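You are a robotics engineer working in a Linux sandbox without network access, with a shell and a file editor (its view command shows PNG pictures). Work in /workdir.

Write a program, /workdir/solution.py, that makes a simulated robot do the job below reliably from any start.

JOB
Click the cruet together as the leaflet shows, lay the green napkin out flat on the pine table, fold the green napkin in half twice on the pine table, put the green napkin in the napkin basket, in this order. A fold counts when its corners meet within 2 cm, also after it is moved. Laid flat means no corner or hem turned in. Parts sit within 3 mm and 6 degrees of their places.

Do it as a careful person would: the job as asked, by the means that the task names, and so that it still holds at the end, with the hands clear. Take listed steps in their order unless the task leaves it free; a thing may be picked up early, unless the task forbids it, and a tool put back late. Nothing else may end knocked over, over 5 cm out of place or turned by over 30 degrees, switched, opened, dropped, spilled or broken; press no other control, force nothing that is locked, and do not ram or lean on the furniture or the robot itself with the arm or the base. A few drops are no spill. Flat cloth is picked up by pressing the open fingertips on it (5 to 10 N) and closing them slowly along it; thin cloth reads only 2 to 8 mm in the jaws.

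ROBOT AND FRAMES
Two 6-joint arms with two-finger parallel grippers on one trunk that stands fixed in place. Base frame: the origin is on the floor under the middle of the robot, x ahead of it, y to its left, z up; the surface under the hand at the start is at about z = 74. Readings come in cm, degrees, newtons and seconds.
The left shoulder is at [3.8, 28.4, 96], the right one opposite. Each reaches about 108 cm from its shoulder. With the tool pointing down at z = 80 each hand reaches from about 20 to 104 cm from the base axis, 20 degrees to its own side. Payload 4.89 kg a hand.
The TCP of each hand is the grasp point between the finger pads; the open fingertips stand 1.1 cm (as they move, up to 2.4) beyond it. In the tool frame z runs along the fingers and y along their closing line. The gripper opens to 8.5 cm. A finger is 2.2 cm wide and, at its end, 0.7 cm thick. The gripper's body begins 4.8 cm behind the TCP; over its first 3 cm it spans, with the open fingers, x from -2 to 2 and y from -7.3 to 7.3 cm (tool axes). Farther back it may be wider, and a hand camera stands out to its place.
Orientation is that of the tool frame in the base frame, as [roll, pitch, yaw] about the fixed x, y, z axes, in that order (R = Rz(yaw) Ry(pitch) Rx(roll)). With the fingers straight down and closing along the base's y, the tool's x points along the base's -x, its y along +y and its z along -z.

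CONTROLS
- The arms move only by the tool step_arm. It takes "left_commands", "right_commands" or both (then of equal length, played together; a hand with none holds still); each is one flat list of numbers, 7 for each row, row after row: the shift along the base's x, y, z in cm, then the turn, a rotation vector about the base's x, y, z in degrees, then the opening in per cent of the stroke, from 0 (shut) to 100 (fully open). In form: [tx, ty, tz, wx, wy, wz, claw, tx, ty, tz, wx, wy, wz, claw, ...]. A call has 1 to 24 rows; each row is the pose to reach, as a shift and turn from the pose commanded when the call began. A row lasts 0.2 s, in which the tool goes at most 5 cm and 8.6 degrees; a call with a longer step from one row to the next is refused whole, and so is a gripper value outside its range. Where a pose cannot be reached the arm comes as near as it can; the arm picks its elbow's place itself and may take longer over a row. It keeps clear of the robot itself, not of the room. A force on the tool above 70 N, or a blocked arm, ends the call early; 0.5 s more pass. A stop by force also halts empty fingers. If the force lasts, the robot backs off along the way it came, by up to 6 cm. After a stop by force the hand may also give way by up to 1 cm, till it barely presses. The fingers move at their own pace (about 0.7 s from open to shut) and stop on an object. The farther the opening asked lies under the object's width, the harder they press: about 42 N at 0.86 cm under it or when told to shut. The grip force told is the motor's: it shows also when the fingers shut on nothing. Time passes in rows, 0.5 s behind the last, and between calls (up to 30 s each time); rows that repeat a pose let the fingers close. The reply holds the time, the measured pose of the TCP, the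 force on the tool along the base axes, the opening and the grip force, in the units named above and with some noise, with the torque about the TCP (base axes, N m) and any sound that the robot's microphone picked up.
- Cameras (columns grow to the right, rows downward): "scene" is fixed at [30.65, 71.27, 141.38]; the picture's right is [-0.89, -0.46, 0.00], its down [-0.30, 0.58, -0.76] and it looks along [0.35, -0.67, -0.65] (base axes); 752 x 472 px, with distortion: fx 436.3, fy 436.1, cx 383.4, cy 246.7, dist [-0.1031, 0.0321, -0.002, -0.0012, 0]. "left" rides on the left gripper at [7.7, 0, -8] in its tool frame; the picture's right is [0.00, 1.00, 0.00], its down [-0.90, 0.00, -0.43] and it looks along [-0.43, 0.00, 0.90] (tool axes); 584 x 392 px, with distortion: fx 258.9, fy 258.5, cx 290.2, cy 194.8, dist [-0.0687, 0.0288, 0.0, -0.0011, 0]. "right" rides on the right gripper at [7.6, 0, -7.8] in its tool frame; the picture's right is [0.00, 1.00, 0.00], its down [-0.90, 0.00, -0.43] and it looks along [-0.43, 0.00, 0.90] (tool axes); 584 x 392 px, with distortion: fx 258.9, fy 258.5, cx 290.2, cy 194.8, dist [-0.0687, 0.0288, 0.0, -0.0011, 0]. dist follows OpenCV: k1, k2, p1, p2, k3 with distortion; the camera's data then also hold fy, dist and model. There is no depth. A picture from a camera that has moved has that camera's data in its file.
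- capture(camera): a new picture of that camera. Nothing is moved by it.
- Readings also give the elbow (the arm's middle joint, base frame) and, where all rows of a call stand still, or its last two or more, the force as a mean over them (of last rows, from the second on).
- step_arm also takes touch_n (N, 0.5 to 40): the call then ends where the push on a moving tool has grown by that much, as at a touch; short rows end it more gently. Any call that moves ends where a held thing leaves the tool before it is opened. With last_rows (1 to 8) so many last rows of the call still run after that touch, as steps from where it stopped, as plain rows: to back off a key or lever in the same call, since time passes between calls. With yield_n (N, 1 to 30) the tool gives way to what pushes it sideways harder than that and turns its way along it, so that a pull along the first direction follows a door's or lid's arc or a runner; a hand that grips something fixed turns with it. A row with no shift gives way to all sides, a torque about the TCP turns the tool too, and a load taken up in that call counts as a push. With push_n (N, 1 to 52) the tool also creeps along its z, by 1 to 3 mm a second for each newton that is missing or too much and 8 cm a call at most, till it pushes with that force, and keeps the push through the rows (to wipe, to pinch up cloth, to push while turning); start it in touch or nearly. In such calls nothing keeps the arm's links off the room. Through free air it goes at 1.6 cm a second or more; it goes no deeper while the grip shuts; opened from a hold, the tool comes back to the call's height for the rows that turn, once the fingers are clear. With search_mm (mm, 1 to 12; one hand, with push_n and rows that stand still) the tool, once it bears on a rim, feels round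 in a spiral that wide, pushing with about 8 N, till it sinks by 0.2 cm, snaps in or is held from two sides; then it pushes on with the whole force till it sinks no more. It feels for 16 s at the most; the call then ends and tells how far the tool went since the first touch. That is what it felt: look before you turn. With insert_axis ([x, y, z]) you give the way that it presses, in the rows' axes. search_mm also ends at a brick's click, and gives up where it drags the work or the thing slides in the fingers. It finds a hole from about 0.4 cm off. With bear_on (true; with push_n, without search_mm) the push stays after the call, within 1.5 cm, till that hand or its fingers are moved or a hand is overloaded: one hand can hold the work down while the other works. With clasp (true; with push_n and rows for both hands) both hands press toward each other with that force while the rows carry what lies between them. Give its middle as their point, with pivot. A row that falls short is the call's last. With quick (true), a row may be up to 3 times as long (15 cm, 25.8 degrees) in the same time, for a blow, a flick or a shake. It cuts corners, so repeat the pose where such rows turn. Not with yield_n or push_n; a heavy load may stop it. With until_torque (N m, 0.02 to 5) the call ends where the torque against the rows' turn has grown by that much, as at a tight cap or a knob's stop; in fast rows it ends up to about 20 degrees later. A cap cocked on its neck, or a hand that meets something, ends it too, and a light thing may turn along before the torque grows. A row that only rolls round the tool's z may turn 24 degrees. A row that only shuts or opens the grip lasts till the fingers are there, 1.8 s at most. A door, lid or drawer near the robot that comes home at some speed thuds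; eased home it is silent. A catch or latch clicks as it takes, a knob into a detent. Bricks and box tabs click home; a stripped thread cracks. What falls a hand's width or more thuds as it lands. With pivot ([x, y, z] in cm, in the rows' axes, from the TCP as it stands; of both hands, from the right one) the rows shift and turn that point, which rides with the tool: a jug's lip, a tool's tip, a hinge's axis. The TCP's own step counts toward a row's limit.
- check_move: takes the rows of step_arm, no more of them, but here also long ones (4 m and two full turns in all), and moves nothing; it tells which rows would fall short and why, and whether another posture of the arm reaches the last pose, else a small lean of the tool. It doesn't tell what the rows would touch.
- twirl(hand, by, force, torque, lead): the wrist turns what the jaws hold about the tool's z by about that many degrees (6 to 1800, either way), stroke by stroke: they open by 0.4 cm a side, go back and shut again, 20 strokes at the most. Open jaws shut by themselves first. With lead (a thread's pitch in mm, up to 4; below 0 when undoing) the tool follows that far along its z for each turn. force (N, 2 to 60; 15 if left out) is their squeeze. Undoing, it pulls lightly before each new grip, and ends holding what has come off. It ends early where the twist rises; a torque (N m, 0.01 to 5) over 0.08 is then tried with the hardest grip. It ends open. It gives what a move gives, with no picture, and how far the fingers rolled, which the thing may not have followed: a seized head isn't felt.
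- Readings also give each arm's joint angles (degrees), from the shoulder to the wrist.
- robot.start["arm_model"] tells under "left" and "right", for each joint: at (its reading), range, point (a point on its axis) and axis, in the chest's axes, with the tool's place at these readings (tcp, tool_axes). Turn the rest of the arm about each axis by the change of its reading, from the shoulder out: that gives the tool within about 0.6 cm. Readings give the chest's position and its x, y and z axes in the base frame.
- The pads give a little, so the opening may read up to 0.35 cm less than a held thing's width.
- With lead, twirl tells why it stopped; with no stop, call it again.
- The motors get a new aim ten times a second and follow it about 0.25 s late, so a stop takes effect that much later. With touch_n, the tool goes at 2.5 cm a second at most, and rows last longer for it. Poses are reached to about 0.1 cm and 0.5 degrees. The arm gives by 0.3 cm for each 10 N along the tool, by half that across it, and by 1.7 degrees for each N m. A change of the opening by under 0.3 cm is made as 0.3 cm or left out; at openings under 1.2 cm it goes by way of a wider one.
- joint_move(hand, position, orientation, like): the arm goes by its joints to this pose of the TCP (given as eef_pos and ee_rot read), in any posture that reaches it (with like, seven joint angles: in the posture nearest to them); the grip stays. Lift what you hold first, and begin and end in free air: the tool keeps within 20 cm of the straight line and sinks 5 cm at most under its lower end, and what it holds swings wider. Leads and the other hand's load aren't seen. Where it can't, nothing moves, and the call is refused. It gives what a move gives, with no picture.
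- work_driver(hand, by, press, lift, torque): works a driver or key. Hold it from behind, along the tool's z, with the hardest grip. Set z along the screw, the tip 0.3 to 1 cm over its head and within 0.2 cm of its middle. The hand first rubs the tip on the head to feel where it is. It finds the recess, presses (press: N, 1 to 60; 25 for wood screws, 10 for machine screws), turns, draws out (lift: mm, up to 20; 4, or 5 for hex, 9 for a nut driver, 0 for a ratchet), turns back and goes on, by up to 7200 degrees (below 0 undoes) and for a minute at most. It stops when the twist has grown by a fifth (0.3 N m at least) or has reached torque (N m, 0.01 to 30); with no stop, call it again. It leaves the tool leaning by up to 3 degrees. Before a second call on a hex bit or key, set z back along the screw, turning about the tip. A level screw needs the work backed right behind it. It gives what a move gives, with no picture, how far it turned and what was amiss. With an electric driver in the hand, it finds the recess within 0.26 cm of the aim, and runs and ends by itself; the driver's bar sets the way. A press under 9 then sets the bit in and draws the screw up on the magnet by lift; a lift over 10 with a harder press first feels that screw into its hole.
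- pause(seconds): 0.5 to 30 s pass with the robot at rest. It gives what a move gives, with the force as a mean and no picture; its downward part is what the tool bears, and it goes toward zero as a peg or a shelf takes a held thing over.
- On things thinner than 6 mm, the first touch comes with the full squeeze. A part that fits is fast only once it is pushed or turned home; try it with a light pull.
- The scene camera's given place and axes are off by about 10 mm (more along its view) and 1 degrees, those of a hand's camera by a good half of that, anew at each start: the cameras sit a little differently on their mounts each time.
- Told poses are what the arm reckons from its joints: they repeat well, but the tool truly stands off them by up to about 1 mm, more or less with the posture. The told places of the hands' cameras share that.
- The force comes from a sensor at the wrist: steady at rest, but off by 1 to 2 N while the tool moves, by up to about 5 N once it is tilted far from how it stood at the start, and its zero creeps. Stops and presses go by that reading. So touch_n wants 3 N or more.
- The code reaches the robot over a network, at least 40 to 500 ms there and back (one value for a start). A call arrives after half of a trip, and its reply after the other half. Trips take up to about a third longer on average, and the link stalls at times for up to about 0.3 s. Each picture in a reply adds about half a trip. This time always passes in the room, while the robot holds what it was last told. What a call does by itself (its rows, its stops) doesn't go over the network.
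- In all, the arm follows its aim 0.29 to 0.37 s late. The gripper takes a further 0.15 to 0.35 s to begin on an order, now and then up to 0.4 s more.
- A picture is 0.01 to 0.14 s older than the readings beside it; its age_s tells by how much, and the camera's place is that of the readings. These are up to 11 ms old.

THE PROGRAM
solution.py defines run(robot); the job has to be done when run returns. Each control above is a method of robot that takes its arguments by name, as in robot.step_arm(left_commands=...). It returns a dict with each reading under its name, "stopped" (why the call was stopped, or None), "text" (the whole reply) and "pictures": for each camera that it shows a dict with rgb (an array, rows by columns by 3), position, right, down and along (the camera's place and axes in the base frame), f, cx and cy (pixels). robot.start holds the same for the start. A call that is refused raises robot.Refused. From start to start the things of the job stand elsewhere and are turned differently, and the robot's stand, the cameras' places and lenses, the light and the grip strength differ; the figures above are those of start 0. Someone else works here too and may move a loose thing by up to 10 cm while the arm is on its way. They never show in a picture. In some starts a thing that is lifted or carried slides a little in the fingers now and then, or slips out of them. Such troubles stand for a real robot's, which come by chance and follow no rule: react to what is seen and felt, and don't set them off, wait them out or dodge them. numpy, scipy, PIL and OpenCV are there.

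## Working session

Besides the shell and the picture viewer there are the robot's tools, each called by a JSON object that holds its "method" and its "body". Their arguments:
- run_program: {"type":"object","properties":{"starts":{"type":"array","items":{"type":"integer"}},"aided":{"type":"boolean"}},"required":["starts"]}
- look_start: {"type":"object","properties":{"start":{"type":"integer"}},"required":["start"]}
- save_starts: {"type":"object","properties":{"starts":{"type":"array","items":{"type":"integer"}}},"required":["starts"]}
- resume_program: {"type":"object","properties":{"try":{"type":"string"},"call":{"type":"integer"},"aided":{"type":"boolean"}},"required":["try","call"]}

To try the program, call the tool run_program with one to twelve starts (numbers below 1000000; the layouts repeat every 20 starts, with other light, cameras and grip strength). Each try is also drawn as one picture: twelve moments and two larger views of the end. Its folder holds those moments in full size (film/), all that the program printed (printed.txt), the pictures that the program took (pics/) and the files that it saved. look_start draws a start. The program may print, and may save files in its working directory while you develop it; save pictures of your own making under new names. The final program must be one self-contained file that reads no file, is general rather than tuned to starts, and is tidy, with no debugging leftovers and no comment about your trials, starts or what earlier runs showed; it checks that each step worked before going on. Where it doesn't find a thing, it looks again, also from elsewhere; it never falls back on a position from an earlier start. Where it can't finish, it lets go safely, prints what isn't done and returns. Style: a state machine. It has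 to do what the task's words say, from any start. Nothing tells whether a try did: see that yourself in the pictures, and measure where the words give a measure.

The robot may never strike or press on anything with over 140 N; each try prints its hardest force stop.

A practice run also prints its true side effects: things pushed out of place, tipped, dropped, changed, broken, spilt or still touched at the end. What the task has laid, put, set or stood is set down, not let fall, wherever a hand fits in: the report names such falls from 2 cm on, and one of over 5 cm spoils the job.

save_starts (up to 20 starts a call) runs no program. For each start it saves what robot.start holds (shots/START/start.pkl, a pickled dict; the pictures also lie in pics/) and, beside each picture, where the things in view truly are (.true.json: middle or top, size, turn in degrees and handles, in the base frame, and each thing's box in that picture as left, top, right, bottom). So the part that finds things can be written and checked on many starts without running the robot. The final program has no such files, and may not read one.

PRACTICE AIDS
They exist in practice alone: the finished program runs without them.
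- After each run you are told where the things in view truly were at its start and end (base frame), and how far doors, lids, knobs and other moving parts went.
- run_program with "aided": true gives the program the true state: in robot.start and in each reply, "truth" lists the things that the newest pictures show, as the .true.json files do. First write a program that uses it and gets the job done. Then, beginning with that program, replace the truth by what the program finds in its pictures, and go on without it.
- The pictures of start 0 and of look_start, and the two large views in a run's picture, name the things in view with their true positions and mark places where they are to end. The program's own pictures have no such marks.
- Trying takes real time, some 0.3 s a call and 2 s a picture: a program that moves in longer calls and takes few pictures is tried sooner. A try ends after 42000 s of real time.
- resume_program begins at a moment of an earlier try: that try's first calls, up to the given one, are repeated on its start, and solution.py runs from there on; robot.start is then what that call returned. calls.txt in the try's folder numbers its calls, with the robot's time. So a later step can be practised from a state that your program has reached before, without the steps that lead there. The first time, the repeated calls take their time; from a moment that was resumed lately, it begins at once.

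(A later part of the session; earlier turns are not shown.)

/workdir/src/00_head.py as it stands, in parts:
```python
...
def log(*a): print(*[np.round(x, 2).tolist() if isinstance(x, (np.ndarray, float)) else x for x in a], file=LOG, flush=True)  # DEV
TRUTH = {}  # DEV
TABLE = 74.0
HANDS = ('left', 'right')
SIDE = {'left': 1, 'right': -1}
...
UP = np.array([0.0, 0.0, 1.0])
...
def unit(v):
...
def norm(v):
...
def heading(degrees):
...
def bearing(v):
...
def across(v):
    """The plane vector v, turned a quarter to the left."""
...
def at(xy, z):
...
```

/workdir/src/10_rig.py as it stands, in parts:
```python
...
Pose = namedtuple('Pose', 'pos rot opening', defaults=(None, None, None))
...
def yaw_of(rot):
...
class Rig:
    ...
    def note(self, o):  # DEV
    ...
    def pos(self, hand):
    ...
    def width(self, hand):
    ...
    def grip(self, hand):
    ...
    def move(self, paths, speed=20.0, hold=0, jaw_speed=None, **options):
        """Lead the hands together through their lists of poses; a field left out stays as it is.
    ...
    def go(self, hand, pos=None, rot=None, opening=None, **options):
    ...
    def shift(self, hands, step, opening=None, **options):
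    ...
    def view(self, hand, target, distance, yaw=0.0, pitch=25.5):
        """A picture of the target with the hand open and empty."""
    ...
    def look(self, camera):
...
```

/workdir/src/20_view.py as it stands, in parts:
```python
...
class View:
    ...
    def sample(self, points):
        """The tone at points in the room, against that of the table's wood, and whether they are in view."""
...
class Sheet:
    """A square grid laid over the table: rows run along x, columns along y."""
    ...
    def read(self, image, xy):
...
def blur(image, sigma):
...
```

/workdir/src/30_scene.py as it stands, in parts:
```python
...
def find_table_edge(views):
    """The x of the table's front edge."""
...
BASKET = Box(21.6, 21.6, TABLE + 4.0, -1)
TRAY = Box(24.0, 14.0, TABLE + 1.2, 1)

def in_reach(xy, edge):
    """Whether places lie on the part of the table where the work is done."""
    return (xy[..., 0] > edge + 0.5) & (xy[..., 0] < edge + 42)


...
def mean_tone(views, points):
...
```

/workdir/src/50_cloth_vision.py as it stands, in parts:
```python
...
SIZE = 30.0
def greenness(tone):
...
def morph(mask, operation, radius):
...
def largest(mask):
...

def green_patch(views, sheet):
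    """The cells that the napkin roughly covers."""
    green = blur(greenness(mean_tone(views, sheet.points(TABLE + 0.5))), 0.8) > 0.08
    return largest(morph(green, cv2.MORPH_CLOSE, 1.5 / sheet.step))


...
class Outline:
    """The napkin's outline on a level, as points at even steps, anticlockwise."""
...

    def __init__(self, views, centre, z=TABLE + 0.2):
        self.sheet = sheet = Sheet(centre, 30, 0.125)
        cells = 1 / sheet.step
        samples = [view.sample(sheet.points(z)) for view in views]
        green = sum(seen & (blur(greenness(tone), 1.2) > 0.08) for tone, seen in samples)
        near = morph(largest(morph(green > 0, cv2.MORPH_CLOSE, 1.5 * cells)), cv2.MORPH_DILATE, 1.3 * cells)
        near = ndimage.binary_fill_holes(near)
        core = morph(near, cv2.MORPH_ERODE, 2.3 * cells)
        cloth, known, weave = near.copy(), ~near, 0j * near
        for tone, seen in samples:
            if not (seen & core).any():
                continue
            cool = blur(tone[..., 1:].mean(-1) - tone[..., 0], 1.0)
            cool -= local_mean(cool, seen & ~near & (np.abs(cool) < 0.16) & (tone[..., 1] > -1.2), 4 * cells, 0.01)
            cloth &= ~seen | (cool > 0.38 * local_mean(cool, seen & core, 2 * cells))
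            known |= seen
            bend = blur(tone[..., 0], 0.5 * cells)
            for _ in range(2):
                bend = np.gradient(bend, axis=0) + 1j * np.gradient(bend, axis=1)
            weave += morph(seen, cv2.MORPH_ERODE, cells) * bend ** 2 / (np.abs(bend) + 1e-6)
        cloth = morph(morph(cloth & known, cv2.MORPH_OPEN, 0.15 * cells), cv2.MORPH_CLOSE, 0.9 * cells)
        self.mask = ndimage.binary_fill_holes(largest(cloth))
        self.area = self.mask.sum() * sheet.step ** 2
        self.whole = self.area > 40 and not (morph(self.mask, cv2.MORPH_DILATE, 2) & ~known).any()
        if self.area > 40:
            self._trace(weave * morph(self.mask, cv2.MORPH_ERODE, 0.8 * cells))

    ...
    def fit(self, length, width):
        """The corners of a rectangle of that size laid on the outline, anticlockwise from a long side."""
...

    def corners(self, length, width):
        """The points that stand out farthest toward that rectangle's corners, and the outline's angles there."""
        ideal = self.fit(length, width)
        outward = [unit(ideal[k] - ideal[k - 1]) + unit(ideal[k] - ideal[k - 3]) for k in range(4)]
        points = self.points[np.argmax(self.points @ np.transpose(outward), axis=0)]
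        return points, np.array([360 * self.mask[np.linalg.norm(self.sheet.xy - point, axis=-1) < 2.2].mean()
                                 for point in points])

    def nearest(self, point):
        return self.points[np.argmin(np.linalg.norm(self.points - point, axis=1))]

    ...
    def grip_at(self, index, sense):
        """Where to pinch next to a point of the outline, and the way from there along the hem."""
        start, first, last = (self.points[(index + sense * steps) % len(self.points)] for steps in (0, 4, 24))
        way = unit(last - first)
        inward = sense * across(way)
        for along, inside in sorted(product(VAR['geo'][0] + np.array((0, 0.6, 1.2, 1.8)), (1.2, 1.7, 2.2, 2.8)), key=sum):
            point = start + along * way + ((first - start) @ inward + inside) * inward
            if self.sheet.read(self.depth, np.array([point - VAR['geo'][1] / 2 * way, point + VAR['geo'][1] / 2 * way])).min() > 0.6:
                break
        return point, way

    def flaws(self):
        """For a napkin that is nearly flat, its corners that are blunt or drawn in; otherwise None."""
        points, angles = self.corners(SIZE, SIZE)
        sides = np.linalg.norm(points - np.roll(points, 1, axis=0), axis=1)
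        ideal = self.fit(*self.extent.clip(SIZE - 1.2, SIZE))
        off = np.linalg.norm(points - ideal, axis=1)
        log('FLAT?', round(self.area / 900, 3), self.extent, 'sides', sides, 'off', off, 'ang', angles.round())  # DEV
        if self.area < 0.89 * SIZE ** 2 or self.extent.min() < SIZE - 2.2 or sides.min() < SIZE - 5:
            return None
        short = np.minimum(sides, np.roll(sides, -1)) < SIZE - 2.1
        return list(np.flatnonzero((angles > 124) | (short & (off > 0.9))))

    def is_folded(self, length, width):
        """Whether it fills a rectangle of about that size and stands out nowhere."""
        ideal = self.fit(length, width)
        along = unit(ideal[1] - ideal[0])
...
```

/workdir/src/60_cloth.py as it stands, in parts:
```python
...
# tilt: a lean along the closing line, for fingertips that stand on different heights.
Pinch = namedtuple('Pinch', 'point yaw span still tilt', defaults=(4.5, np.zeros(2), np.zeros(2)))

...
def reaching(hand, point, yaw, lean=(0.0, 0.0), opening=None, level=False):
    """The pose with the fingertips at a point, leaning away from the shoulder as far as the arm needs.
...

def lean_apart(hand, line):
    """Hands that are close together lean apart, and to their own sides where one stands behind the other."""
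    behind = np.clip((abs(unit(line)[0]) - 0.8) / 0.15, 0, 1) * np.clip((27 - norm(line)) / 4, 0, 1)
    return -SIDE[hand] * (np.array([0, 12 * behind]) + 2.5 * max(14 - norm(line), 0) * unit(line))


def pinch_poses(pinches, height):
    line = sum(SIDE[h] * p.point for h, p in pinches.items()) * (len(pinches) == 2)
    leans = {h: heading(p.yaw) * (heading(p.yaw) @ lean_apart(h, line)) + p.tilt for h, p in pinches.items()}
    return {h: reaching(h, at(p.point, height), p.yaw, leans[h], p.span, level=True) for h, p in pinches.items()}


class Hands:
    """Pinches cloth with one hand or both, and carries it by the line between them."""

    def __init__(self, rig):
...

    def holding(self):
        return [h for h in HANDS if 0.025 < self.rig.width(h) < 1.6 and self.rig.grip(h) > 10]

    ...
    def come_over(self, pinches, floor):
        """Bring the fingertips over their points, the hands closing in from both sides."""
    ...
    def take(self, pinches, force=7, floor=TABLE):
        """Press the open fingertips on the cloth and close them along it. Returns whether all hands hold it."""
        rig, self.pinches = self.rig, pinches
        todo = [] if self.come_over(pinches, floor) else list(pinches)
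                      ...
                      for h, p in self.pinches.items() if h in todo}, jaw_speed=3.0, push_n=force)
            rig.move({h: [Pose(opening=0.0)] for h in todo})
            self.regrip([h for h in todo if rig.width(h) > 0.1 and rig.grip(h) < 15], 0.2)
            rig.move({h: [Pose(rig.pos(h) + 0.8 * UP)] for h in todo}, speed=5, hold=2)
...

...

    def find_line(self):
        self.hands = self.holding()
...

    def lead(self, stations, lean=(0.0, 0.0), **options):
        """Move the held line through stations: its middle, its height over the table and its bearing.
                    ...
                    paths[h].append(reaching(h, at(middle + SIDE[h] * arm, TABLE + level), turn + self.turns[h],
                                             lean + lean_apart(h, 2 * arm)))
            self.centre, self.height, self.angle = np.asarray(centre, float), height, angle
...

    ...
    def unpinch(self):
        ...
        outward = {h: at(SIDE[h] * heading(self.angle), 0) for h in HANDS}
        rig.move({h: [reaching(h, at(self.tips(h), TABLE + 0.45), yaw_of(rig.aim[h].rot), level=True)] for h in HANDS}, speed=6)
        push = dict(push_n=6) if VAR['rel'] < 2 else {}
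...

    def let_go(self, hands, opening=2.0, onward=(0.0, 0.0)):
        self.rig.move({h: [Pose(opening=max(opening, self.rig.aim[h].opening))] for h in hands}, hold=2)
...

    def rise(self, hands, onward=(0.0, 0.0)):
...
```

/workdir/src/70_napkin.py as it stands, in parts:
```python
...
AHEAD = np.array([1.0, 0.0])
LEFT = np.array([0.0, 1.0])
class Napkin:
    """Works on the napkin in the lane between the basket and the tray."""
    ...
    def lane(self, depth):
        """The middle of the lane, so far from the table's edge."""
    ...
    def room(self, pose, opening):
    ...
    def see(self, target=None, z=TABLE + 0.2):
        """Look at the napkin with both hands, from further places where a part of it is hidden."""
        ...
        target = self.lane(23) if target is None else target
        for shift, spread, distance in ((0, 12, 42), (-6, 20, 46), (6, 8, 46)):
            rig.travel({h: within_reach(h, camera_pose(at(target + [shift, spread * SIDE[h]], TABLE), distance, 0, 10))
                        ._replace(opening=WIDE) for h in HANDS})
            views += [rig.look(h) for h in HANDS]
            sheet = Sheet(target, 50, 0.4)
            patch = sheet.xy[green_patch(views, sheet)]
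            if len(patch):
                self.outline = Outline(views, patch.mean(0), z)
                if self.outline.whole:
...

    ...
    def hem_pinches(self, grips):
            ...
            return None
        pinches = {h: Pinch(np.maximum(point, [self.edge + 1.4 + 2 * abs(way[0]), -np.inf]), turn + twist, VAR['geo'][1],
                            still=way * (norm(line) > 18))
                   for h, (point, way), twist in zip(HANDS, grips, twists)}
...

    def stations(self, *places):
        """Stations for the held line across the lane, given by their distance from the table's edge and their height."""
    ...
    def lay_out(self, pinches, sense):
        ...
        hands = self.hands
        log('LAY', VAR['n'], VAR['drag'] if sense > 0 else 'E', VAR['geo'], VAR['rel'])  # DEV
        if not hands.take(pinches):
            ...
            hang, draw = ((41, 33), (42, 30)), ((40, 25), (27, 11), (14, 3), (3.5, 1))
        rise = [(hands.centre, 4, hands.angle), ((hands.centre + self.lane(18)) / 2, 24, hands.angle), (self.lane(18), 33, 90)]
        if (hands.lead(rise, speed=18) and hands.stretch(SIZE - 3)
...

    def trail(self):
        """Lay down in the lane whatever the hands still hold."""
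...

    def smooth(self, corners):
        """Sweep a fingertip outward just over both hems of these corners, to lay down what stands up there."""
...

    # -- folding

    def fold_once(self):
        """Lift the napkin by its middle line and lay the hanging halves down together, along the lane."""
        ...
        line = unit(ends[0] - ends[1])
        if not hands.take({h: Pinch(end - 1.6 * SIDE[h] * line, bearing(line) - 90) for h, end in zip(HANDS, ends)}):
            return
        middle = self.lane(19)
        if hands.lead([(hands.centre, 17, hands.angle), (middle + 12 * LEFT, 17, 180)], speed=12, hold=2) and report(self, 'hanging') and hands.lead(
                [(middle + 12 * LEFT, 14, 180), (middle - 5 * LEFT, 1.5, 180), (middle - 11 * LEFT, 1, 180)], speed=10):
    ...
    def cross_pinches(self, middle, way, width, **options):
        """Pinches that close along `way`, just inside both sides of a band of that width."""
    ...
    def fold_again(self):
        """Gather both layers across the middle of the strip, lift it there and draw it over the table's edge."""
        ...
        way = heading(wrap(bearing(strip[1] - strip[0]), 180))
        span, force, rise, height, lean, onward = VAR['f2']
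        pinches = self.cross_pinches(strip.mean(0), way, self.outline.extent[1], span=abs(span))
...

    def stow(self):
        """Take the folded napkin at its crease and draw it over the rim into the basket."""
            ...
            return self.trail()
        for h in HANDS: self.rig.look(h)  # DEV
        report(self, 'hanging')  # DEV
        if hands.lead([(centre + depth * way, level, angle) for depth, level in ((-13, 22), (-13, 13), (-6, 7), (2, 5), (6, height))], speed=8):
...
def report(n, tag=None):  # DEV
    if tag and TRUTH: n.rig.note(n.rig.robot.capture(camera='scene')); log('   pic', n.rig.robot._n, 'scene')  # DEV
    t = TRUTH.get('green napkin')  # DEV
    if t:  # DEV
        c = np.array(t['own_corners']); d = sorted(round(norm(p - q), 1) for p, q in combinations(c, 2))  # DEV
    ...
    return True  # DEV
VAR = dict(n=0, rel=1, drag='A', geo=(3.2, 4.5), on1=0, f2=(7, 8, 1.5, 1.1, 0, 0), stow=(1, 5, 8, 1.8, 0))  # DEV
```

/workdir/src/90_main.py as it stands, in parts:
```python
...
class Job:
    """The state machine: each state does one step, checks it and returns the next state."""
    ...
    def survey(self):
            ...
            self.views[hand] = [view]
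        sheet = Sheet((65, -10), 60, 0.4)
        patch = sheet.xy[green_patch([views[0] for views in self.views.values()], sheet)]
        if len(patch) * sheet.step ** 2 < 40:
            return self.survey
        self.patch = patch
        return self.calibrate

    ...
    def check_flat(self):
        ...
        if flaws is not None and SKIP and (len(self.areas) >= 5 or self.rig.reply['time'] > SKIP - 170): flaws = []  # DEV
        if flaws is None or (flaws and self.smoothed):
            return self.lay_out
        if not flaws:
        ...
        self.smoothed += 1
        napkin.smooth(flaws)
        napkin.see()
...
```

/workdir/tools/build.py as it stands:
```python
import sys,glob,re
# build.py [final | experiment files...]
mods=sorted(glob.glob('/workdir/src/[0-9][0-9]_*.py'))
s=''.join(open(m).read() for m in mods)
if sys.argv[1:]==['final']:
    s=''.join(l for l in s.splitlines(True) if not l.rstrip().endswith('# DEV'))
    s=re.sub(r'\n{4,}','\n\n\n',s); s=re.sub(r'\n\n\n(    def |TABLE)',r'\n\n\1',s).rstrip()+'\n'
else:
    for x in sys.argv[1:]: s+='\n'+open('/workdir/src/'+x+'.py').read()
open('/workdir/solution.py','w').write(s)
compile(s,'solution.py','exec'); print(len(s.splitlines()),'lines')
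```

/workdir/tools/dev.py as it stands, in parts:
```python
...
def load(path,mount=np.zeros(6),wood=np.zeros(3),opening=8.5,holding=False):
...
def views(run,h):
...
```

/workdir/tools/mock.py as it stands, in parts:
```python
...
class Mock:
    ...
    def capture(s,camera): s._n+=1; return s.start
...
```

View /workdir/v/a.png

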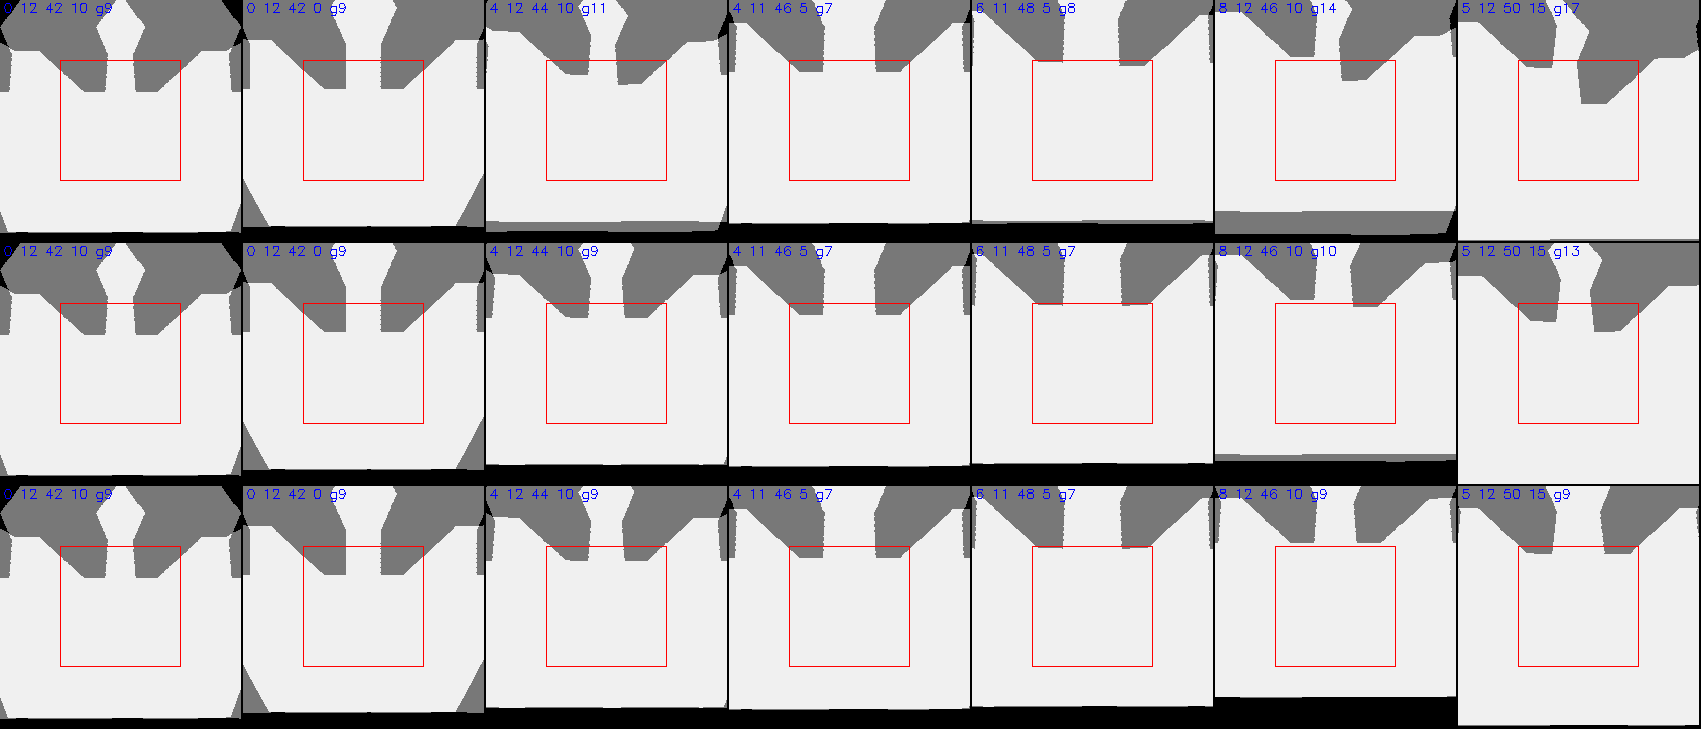

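```bash
cd /workdir; cp -r src /tmp/src_023; python3 - <<'E'
import re
def sub(f,a,b,n=1):
    s=open(f).read(); assert s.count(a)>=1,(f,a); open(f,'w').write(s.replace(a,b) if n==0 else s.replace(a,b,n))
def between(f,a,b,new):
    s=open(f).read(); i=s.index(a); j=s.index(b,i); open(f,'w').write(s[:i]+new+s[j:])
V='src/50_cloth_vision.py'; C='src/60_cloth.py'; N='src/70_napkin.py'; M='src/90_main.py'
sub(V,'''def green_patch(views, sheet):
    """The cells that the napkin roughly covers."""
    green = blur(greenness(mean_tone(views, sheet.points(TABLE + 0.5))), 0.8) > 0.08
    return largest(morph(green, cv2.MORPH_CLOSE, 1.5 / sheet.step))''','''def green_patch(views, sheet, edge):
    """The places on the table that the napkin roughly covers."""
    green = blur(greenness(mean_tone(views, sheet.points(TABLE + 0.5))), 0.8) > 0.08
    return sheet.xy[largest(morph(green & in_reach(sheet.xy, edge, 48), cv2.MORPH_CLOSE, 1.5 / sheet.step))]''')
sub('src/30_scene.py','''def in_reach(xy, edge):''','''def in_reach(xy, edge, depth=42):''')
sub('src/30_scene.py','''< edge + 42)''','''< edge + depth)''')
sub(V,'''    def __init__(self, views, centre, z=TABLE + 0.2):
        self.sheet = sheet = Sheet(centre, 30, 0.125)''','''    def __init__(self, views, centre, edge, z=TABLE + 0.2):
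        self.views = views
        self.sheet = sheet = Sheet(centre, 30, 0.125)''')
sub(V,'''        near = morph(largest(morph(green > 0, cv2.MORPH_CLOSE, 1.5 * cells)), cv2.MORPH_DILATE, 1.3 * cells)
        near = ndimage.binary_fill_holes(near)''','''        green = largest(morph((green > 0) & in_reach(sheet.xy, edge, 48), cv2.MORPH_CLOSE, 1.5 * cells))
        near = ndimage.binary_fill_holes(morph(green, cv2.MORPH_DILATE, 1.3 * cells)) & (sheet.xy[..., 0] > edge)''')
between(V,'    def corners(self','    def nearest','''    def corners(self, length, width):
        """The points that stand out farthest toward that rectangle's corners."""
        ideal = self.fit(length, width)
        outward = [unit(ideal[k] - ideal[k - 1]) + unit(ideal[k] - ideal[k - 3]) for k in range(4)]
        return self.points[np.argmax(self.points @ np.transpose(outward), axis=0)]

''')
between(V,'    def flaws(self','    def is_folded','''    def agreement(self, point, radius, z):
        """How alike two pictures show the cloth round a point, if it lies at that height."""
        sheet = Sheet(point, radius, 0.1)
        (first, seen), (second, also_seen) = (view.sample(sheet.points(z)) for view in self.views[-2:])
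        patch = seen & also_seen & (np.linalg.norm(sheet.xy - point, axis=-1) < radius)
        return np.corrcoef(blur(first[..., 0], 2)[patch], blur(second[..., 0], 2)[patch])[0, 1] if patch.sum() > 100 else 1.0

    def flaws(self):
        """For a napkin that is nearly flat, its corners that are blunt, drawn in or curled up; otherwise None."""
        points = self.corners(SIZE, SIZE)
        sides = np.linalg.norm(points - np.roll(points, 1, axis=0), axis=1)
        off = np.linalg.norm(points - self.fit(*self.extent.clip(SIZE - 1.2, SIZE)), axis=1)
        log('FLAT?', round(self.area / 900, 3), self.extent, 'sides', sides, 'off', off)  # DEV
        if self.area < 0.89 * SIZE ** 2 or self.extent.min() < SIZE - 2.2 or sides.min() < SIZE - 5:
            return None
        middle = points.mean(0)
        level = max(TABLE + np.arange(-0.3, 0.8, 0.1), key=lambda z: self.agreement(middle, 6, z))
        lying = np.array([self.agreement(point + 1.3 * unit(middle - point), 1.3, level + 0.05) for point in points])
        log('LYING', lying, level)  # DEV
        short = np.minimum(sides, np.roll(sides, -1)) < SIZE - 2.4
        return list(np.flatnonzero((lying < 0.85) | (off > np.where(short, 0.8, 1.2))))

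''')
sub(V,"product(VAR['geo'][0] + np.array((0, 0.6, 1.2, 1.8)), (1.2, 1.7, 2.2, 2.8))","product((3.3, 3.9, 4.5, 5.1), (1.2, 1.7, 2.2, 2.8))")
sub(V,"point - VAR['geo'][1] / 2 * way, point + VAR['geo'][1] / 2 * way","point - 2.3 * way, point + 2.3 * way")

sub(C,"defaults=(4.5,","defaults=(4.6,")
sub(C,"2.5 * max(14 - norm(line), 0) * unit(line))","4.5 * max(needed - norm(line), 0) * unit(line))")
sub(C,'''def lean_apart(hand, line):
    """Hands that are close together lean apart, and to their own sides where one stands behind the other."""
''','''def lean_apart(hand, line, yaw):
    """Hands that are close together lean apart, and to their own sides where one stands behind the other."""
    needed = 12.4 + 1.2 * abs(across(heading(yaw)) @ unit(line))
''')
between(C,'def pinch_poses','class Hands','''def pinch_poses(pinches, height):
    line = sum(SIDE[h] * p.point for h, p in pinches.items()) * (len(pinches) == 2)
    leans = {h: heading(p.yaw) * (heading(p.yaw) @ lean_apart(h, line, p.yaw)) + p.tilt for h, p in pinches.items()}
    return {h: reaching(h, at(p.point, height), p.yaw, leans[h], p.span, level=True) for h, p in pinches.items()}


''')
sub(C,'''    def holding(self):
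        return [h for h in HANDS if 0.025 < self.rig.width(h) < 1.6 and self.rig.grip(h) > 10]''','''    def holding(self, least=0.025):
        return [h for h in HANDS if least < self.rig.width(h) < 1.9 and self.rig.grip(h) > 3.5]''')
between(C,"            rig.move({h: [Pose(opening=0.0)] for h in todo})\n","    def find_line",'''            log('STAGE1', {h: (rig.width(h), rig.grip(h)) for h in todo})  # DEV
            rig.move({h: [Pose(opening=0.0)] for h in todo})
            rig.move({h: [Pose(rig.pos(h) + 0.8 * UP)] for h in todo}, speed=5, hold=2)
            self.regrip([h for h in todo if rig.width(h) > 0.1 and rig.grip(h) < 10])
            log('PINCH', {h: rig.width(h) for h in todo}, [rig.grip(h) for h in todo])  # DEV
            todo = [h for h in todo if h not in self.holding(0.11)]
            if not todo:
                self.find_line()
                return True
            for h in todo:
                p = self.pinches[h]
                self.pinches[h] = p._replace(point=p.point + 0.55 * p.still, span=min(p.span + 1.1, 7.5))
            rig.move({h: [Pose(opening=self.pinches[h].span), pose] for h, pose in pinch_poses(self.pinches, floor + 3).items()
                      if h in todo}, speed=6, hold=2)
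        self.let_go(list(pinches))
        return False

    def regrip(self, hands):
        """Close on the gathered ridge anew: only a first touch on something thin comes with the full squeeze."""
        if hands:
            log('REGRIP', {h: (self.rig.width(h), self.rig.grip(h)) for h in hands})  # DEV
            for opening in (1.4, 0.55, 0.0):
                self.rig.shift(hands, 0.05 * UP, opening, hold=3)

''')
sub(C,"lean + lean_apart(h, 2 * arm)))","lean + lean_apart(h, 2 * arm, turn + self.turns[h])))")
between(C,"        rig.move({h: [reaching(h, at(self.tips(h), TABLE + 0.45)","    def let_go",'''        rig.move({h: [Pose(rig.aim[h].pos + (TABLE + 0.45 - self.tips(h)[2]) * UP)] for h in HANDS}, speed=6)
        rig.move({h: [Pose()] for h in HANDS}, hold=2, push_n=6)
        spans = {h: min(self.pinches[h].span + 1.0, 7.0) for h in HANDS}
        rig.move({h: [Pose(rig.aim[h].pos + outward[h] * span / 2, None, span)] for h, span in spans.items()},
                 jaw_speed=3.0, hold=1, push_n=6)
        rig.move({h: [reaching(h, at(self.tips(h), TABLE + 0.5), yaw_of(rig.aim[h].rot), opening=span, level=True)]
                  for h, span in spans.items()}, speed=5)
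        rig.move({h: [Pose(rig.aim[h].pos + (span + 0.5) * outward[h])] for h, span in spans.items()}, speed=2.5, touch_n=14)
        self.rise(HANDS)

''')
sub(C,'''        rig, self.pinches = self.rig, pinches''','''        rig, self.pinches = self.rig, dict(pinches)''')

sub(N,"((0, 12, 42), (-6, 20, 46), (6, 8, 46))","((7, 12, 46), (-2, 20, 46), (12, 9, 48))")
sub(N,"distance, 0, 10))","distance, 0, 3))")
sub(N,"patch = sheet.xy[green_patch(views, sheet)]","patch = green_patch(views, sheet, self.edge)")
sub(N,"            sheet = Sheet(target, 50, 0.4)\n","")
sub(N,"green_patch(views, sheet, self.edge)","green_patch(views, Sheet(target, 50, 0.4), self.edge)")
sub(N,"Outline(views, patch.mean(0), z)","Outline(views, patch.mean(0), self.edge, z)")
sub(N,"turn + twist, VAR['geo'][1],\n                            still=way * (norm(line) > 18))","turn + twist,\n                            still=way * np.clip((norm(line) - 14.5) / 4, 0, 1))")
between(N,"        log('LAY', VAR","        rise = [",'''        log('LAY', 0, 'B' if sense > 0 else 'E', (3.3, 4.6), 1)  # DEV
        if not hands.take(pinches):
            return
        if sense > 0:
            hang, draw = ((-3, 33), (-3, 15)), ((22, 15), (29, 4), (35, 1))
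        else:
            hang, draw = ((41, 33), (42, 30)), ((40, 25), (27, 11), (14, 3), (3.5, 1))
''')
between(N,"    def smooth(self","    # -- folding",'''    def smooth(self, corner):
        """Hold the napkin down in its middle and stroke it from there out over one of its corners."""
        rig, hands, square = self.rig, self.hands, self.outline.fit(SIZE, SIZE)
        way = unit(square[corner] - square.mean(0))
        stroker, holder = HANDS if way[1] > 0 else HANDS[::-1]
        places = {stroker: square[corner] - 8 * way, holder: square.mean(0) - 3 * way}
        tips = {h: Pinch(place, 0.0, 0.0) for h, place in places.items()}
        end = reaching(stroker, at(square[corner] + way, TABLE + 0.45), 0.0, level=True)
        if self.room(end, 0.0) < 0.3 or hands.come_over(tips, TABLE):
            return
        rig.move({h: [pose] for h, pose in pinch_poses(tips, TABLE + 0.9).items()}, speed=5, hold=1)
        rig.go(holder, hold=3, push_n=8)
        rig.shift(stroker, -0.45 * UP, speed=2.5, touch_n=8)
        rig.move({stroker: [end]}, speed=2.5, touch_n=10)
        hands.rise(HANDS)

''')
sub(N,"Pinch(end - 1.6 * SIDE[h] * line, bearing(line) - 90) for","Pinch(end - 1.5 * SIDE[h] * line, bearing(line) - 180, 5.0) for")
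sub(N,"middle = self.lane(19)\n","middle = self.lane(17.5) - 2 * LEFT\n")
between(N,"        span, force, rise, height, lean, onward = VAR","    def stow",'''        span, force, height, lean, onward = VAR['f2']
        if not hands.take(self.cross_pinches(strip.mean(0), way, self.outline.extent[1], span=span), force):
            return
        report(self, 'gathered')  # DEV
        if (hands.lead([(hands.centre, 15, hands.angle), *self.stations((-3.5, 15), (-3.5, 5))], speed=12, hold=2) and report(self, 'hanging')
                and hands.lead(self.stations((3, 3.5), (14, 2.5))) and hands.lead(self.stations((19, height)), -lean * AHEAD, speed=8)):
            report(self, 'laid')  # DEV
            hands.let_go(HANDS, 2.5, onward * AHEAD)
        else:
            self.trail()

''')
sub(N,"f2=(7, 8, 1.5, 1.1, 0, 0)","f2=(5, 7, 1.1, 0, 0)")
sub(N,"        for h in HANDS: self.rig.look(h)  # DEV\n","")
sub(N,"    if tag and TRUTH: n.rig.note(n.rig.robot.capture(camera='scene')); log('   pic', n.rig.robot._n, 'scene')  # DEV\n",
"    if tag and TRUTH: n.rig.note(n.rig.robot.capture(camera='scene')); log('   pic', n.rig.robot._n, 'scene')  # DEV\n    if tag in VAR.get('shots', ()): [n.rig.look(h) for h in HANDS]  # DEV\n")

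sub(M,'''        sheet = Sheet((65, -10), 60, 0.4)
        patch = sheet.xy[green_patch([views[0] for views in self.views.values()], sheet)]
        if len(patch) * sheet.step ** 2 < 40:
            return self.survey
        self.patch = patch
        return self.calibrate''','''        views, sheet = [views[0] for views in self.views.values()], Sheet((65, -10), 60, 0.4)
        edge = find_table_edge(views)
        self.patch = [] if edge is None else green_patch(views, sheet, edge + 1)
        return self.calibrate if len(self.patch) * sheet.step ** 2 > 40 else self.survey''')
sub(M,'''        if flaws is None or (flaws and self.smoothed):
            return self.lay_out''','''        if flaws is None or (flaws and self.smoothed > 2):
            return self.lay_out''')
sub(M,"napkin.smooth(flaws)","napkin.smooth(flaws[self.smoothed % len(flaws)])")
E
grep -n "green_patch\|Outline(" src/[0-9]*.py tools/*.py; sed -n 1,60p tools/mock.py
```

```text
src/50_cloth_vision.py:25:def green_patch(views, sheet, edge):
src/70_napkin.py:34:            patch = green_patch(views, Sheet(target, 50, 0.4), self.edge)
src/70_napkin.py:36:                self.outline = Outline(views, patch.mean(0), self.edge, z)
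src/90_main.py:33:        self.patch = [] if edge is None else green_patch(views, sheet, edge + 1)
tools/mock.py:29:  C=[c for c in allcases() if c['open']<.9 and c['tag'][-1] in 't0'][::2]; OS=[(Outline(vs(c),c['o']+[19,0]),c['o']) for c in C]
tools/mock2.py:3:C=[c for c in allcases() if c['open']<.99 and c['tag'][-1] in 't01'][::4]; OS=[(Outline(vs(c),c['o']+[19,0]),c['o']) for c in C]
exec(open('/workdir/tools/tv.py').read())
import copy
os.makedirs('/tmp/m',exist_ok=True); os.chdir('/tmp/m')
class Mock:
    Refused=ValueError
    def __init__(s):
        s.start=pickle.load(open('/workdir/shots/0/start.pkl','rb')); s.o={k:v for k,v in s.start.items()}; s._n=0; s.o['stopped']=None; s.o['text']=''; s.worst={}; s.lose=None
    def step_arm(s,**k):
        s._n+=1; s.o=dict(s.o); T=0
        for h in HANDS:
            if h+'_commands' in k:
                R=np.array(k[h+'_commands']).reshape(-1,7); assert len(R)<=24; T=len(R)*.2+.7
                assert np.linalg.norm(np.diff(np.vstack([np.zeros(3),R[:,:3]]),axis=0),axis=1).max()<=5
                p0=np.array(s.o[h+'_eef_pos']); r0=Rotation.from_euler('xyz',s.o[h+'_ee_rot'],degrees=True)
                for row in R:
                    p=p0+row[:3]; r=Rotation.from_rotvec(row[3:6],degrees=True)*r0; m=reach_margin(h,p,r.as_matrix())
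                    if m<.3: s.worst[s._n,h]=(round(m,1),p.round(0).tolist())
                s.o[h+'_eef_pos']=p.round(2).tolist(); s.o[h+'_ee_rot']=r.as_euler('xyz',degrees=True).tolist()
                s.o[h+'_gripper_width']=max(round(row[6]*.085,2),.15); s.o[h+'_grasp_force']=30 if row[6]<1 else 0
                if s.lose==h and p[2]>100 and row[6]<1: s.o[h+'_gripper_width']=0; s.lose=None
        s.o['time']=round(s.o['time']+T,1); return s.o
    def capture(s,camera): s._n+=1; return s.start
    def pause(s,seconds): return s.o
def shape(c,l,w,a=0):
    O=Outline.__new__(Outline); O.sheet=Sheet(c,30,.125); d=O.sheet.xy-c; O.mask=(abs(d@heading(a))<l/2)&(abs(d@heading(a+90))<w/2); O.area=l*w; O._trace(O.mask*np.exp(4j*np.radians(a))); return O
def moved(O,d):
    O=copy.deepcopy(O); O.points=O.points+d; O.sheet.xy=O.sheet.xy+d; O.sheet.corner=O.sheet.corner+d; return O
if __name__=='__main__':
  C=[c for c in allcases() if c['open']<.9 and c['tag'][-1] in 't0'][::2]; OS=[(Outline(vs(c),c['o']+[19,0]),c['o']) for c in C]
  for edge,by in ((51.5,17.5),(31.5,22.5),(46.5,32),(51.5,32),(36.5,16.3),(31.5,36)):
    m=Mock(); LOG=open('log.txt','w'); r=Rig(m); o=np.array([edge,by-32]); N=Napkin(r,edge,BASKET._replace(centre=o+[15,32],yaw=2),TRAY._replace(centre=o+[16,-35],yaw=7)); none=0
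    def up(): r.travel({h:within_reach(h,camera_pose(at(N.lane(23)+[0,12*SIDE[h]],74),42,0,10))._replace(opening=WIDE) for h in HANDS})
    for k,(O,o0) in enumerate(OS):
        up(); N.outline=moved(O,o-o0); p=N.hem_grips(); m.lose={3:'left',4:'right'}.get(k)
        if p: N.lay_out(p)
        else: none+=1; N.shake_out()
    t=m.o['time']; up(); N.outline=shape(N.lane(21),29.3,29.3,4); assert N.outline.flaws()==[]; N.smooth([0,1,2,3]); up(); N.fold_once(); up(); N.outline=shape(N.lane(19),14.5,29.3,3); N.fold_again(); up()
    N.outline=shape(N.lane(18)+[0,5],14.5,14.5,3); N.stow(); up(); N.outline=shape(N.basket.centre,14.5,14.5,3); N.shake_out(); up(); r.park(*HANDS)
    print(edge,by,m._n,'t/lay',round(t/len(OS)),'rest',round(m.o['time']-t),'none',none,m.worst); LOG.flush(); os.system("grep -E -B1 'CLOSE|Error|fell' log.txt | cut -c1-170 | head -8; grep -c TRAIL log.txt")
```

```bash
cd /workdir; sed -i 's/rig.go(holder, hold=3, push_n=8)/rig.go(holder, hold=5, push_n=8)/' src/70_napkin.py; sed -i 's/needed = 12.4 + 1.2 \* /needed = 12.8 + 0.8 * /' src/60_cloth.py
sed -i "s/Outline(vs(c),c\['o'\]+\[19,0\])/Outline(vs(c),c['o']+[19,0],c['o'][0])/; s/N.smooth(\[0,1,2,3\]); up()/[(N.smooth(k),up()) for k in range(4)]/" tools/mock2.py
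python3 -c "
import pickle; print(pickle.load(open('runs/015_start3/cal.pkl','rb')))"; grep -m3 "^box" runs/015_start3/log.txt; grep -n "box" runs/023_start43/log.txt | head -4; python3 tools/build.py >/dev/null; python3 tools/mock2.py; sed -n 1,12p src/x14.py | cut -c1-250; sed -n '158,163p' runs/015_start3/calls.txt | cut -c1-200
```

```text
({'left': array([-0.24449157, -0.20584925, -0.00298894,  0.01928169,  0.01213582,
       -0.12974667]), 'right': array([ 0.39686828, -0.00230282,  0.01787672,  0.04104444,  0.5449981 ,
       -0.41806179])}, {'left': array([5.484797 , 5.3375382, 5.0238805], dtype=float32), 'right': array([5.560682 , 5.4930615, 5.170484 ], dtype=float32)})
box 21.6 [51.8, 32.65] 0.0 0.92
box 14.0 [53.0, -34.85] 7.0 1.01
box 14.0 [53.15, -34.85] 7.0 1.03
35:box 21.6 [51.85, 32.65] 0.0 0.92
36:box 14.0 [53.0, -35.0] 7.0 1.06
44:box 14.0 [53.0, -35.0] 7.0 1.09
84:box 21.6 [52.0, 32.65] 0.0 0.85
51.5 17.5 249 -++++++++ t/lay 42 rest 191 {}
3
31.5 22.5 249 -++++++++ t/lay 42 rest 190 {}
3
46.5 32 249 -++++++++ t/lay 42 rest 191 {}
3
51.5 27.5 249 -++++++++ t/lay 42 rest 191 {}
3
36.5 16.3 249 -++++++++ t/lay 42 rest 190 {}
3
36.5 32.5 249 -++++++++ t/lay 42 rest 191 {}
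3
36.5 27 249 -++++++++ t/lay 42 rest 190 {}
3
def one(n,h,st,yaw,**k):
    return n.rig.move({h:[reaching(h,at(p,74+z),yaw) for p,z in st]},**k)
def gaps(tag):
    c=corners()[:,:2]; log('GAP',tag,np.array([norm(p-q) for p,q in combinations(c,2)]))
@guarded
def run(robot):
    r,n=again(robot); o=n.o; scene(n,'flat'); f,e=fit(corners()[:,:2])
    mids=sorted([(f[i]+f[i-1])/2 for i in range(4)],key=lambda p:p[1]); b,a=mids[0],mids[-1]; u=unit(a-b); an=bearing(u)
    if not grab(n,{'left':Pinch(a-1.6*u,an-180),'right':Pinch(b+1.6*u,an)},4.5): return
    n.lead([(n.centre,15,n.angle),(o+2*X,15,90),(o+20*X,1.5,90),(o+28*X,1,90)],speed=12)
    r.move({h:[Pose(opening=1.6)] for h in HANDS},hold=2); n.rise(HANDS,6); r.park('right'); scene(n,'fold1'); h='left'
    for sp,fo,pace in ((8,10,1.8),(8,25,1.8),(8,4,3.6),(6.5,12,3.6)):
158 295.9 s capture
159 299.5 s step_arm
160 302.4 s step_arm
161 304.7 s step_arm
162 306.2 s step_arm
163 308.5 s step_arm
```

```bash
cd /workdir; cat > src/x19.py <<'E'
SKIP=900
def run(robot):
    import traceback
    job=Job(robot); r=job.rig
    r.mount={'left':np.array([-0.2445,-0.2058,-0.003,0.0193,0.0121,-0.1297]),'right':np.array([0.3969,-0.0023,0.0179,0.041,0.545,-0.418])}
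    r.wood={'left':np.array([5.485,5.3375,5.024]),'right':np.array([5.561,5.493,5.170])}
    __import__('pickle').dump((r.mount,r.wood),open('cal.pkl','wb'))
    n=job.napkin=Napkin(r,36.5,BASKET._replace(centre=np.array([51.8,32.65]),yaw=0.),TRAY._replace(centre=np.array([53,-34.85]),yaw=7.))
    VAR.update(shots=('gathered','hanging','laid'),on1=2,f2=(5,7,1.2,0,0),stow=(1,4.5,6,1.8,1.5))
    try:
        n.see(); log(n.outline.flaws()); log('STATE fold_once'); n.fold_once(); n.see().is_folded(30,15)
        log('STATE fold_again'); n.fold_again(); n.see(z=TABLE+.5).is_folded(15,15)
        log('STATE stow'); n.stow(); n.see(n.basket.centre+[4,-4],TABLE+1).is_folded(15,15)
    except Exception: log(traceback.format_exc()); print('ERR')
E
python3 tools/build.py x19
```

```text
1641 lines
```

{"method": "resume_program", "body": {"try": "015_start3", "call": 160, "aided": true}}

```text
start 3: the program ran to its end; ended at 444 s after 69 calls; force stops 0; side effects: none; picture: runs/024_start3/film.png
truly, at the start (base frame, cm): cruet stand middle [53.6, -14.8, 75.5], turned 118.0 degrees; cruet salt pot middle [53.5, -38.4, 76.9], turned -83.0 degrees; cruet pepper pot middle [52.7, -31.6, 76.9], turned -83.0 degrees; pick holder middle [60.9, -37.4, 77.1], turned -83.0 degrees; cruet handle middle [60.1, -30.7, 80.4], turned -83.0 degrees; white cruet top middle [45.2, -32.5, 75.1], turned -83.0 degrees; black cruet top middle [46.0, -39.3, 75.1], turned -83.0 degrees; green napkin middle [52.0, 8.2, 75.6], its own corners [[62.2, 11.2, 75.0], [58.3, 0.2, 74.1], [56.8, 0.4, 77.2], [37.0, 13.9, 74.1]], 38% lying open; pine table top [77.5, -20.5, 74.0], turned -90.0 degrees; linen basket top [51.7, 32.5, 74.5], turned -90.0 degrees; cruet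 tray middle [53.1, -35.0, 75.7], turned -83.0 degrees; napkin basket middle [51.7, 32.5, 76.0], turned -90.0 degrees
truly, at the end (base frame, cm): cruet stand middle [55.1, -53.6, 75.5], turned 114.0 degrees; cruet salt pot middle [53.5, -38.4, 76.9], turned -83.0 degrees; cruet pepper pot middle [52.7, -31.6, 76.9], turned -83.0 degrees; pick holder middle [60.9, -37.4, 77.1], turned -83.0 degrees; cruet handle middle [60.1, -30.7, 80.4], turned -83.0 degrees; white cruet top middle [45.2, -32.5, 75.1], turned -83.0 degrees; black cruet top middle [46.0, -39.3, 75.1], turned -83.0 degrees; green napkin middle [48.2, -3.6, 74.6], its own corners [[37.2, -15.4, 74.1], [37.9, -8.8, 74.1], [46.8, 9.1, 74.1], [44.3, 7.6, 74.1]], 39% lying open; pine table top [77.5, -20.5, 74.0], turned -90.0 degrees; linen basket top [51.7, 32.5, 74.5], turned -90.0 degrees; napkin basket middle [51.7, 32.5, 76.0], turned -90.0 degrees
```

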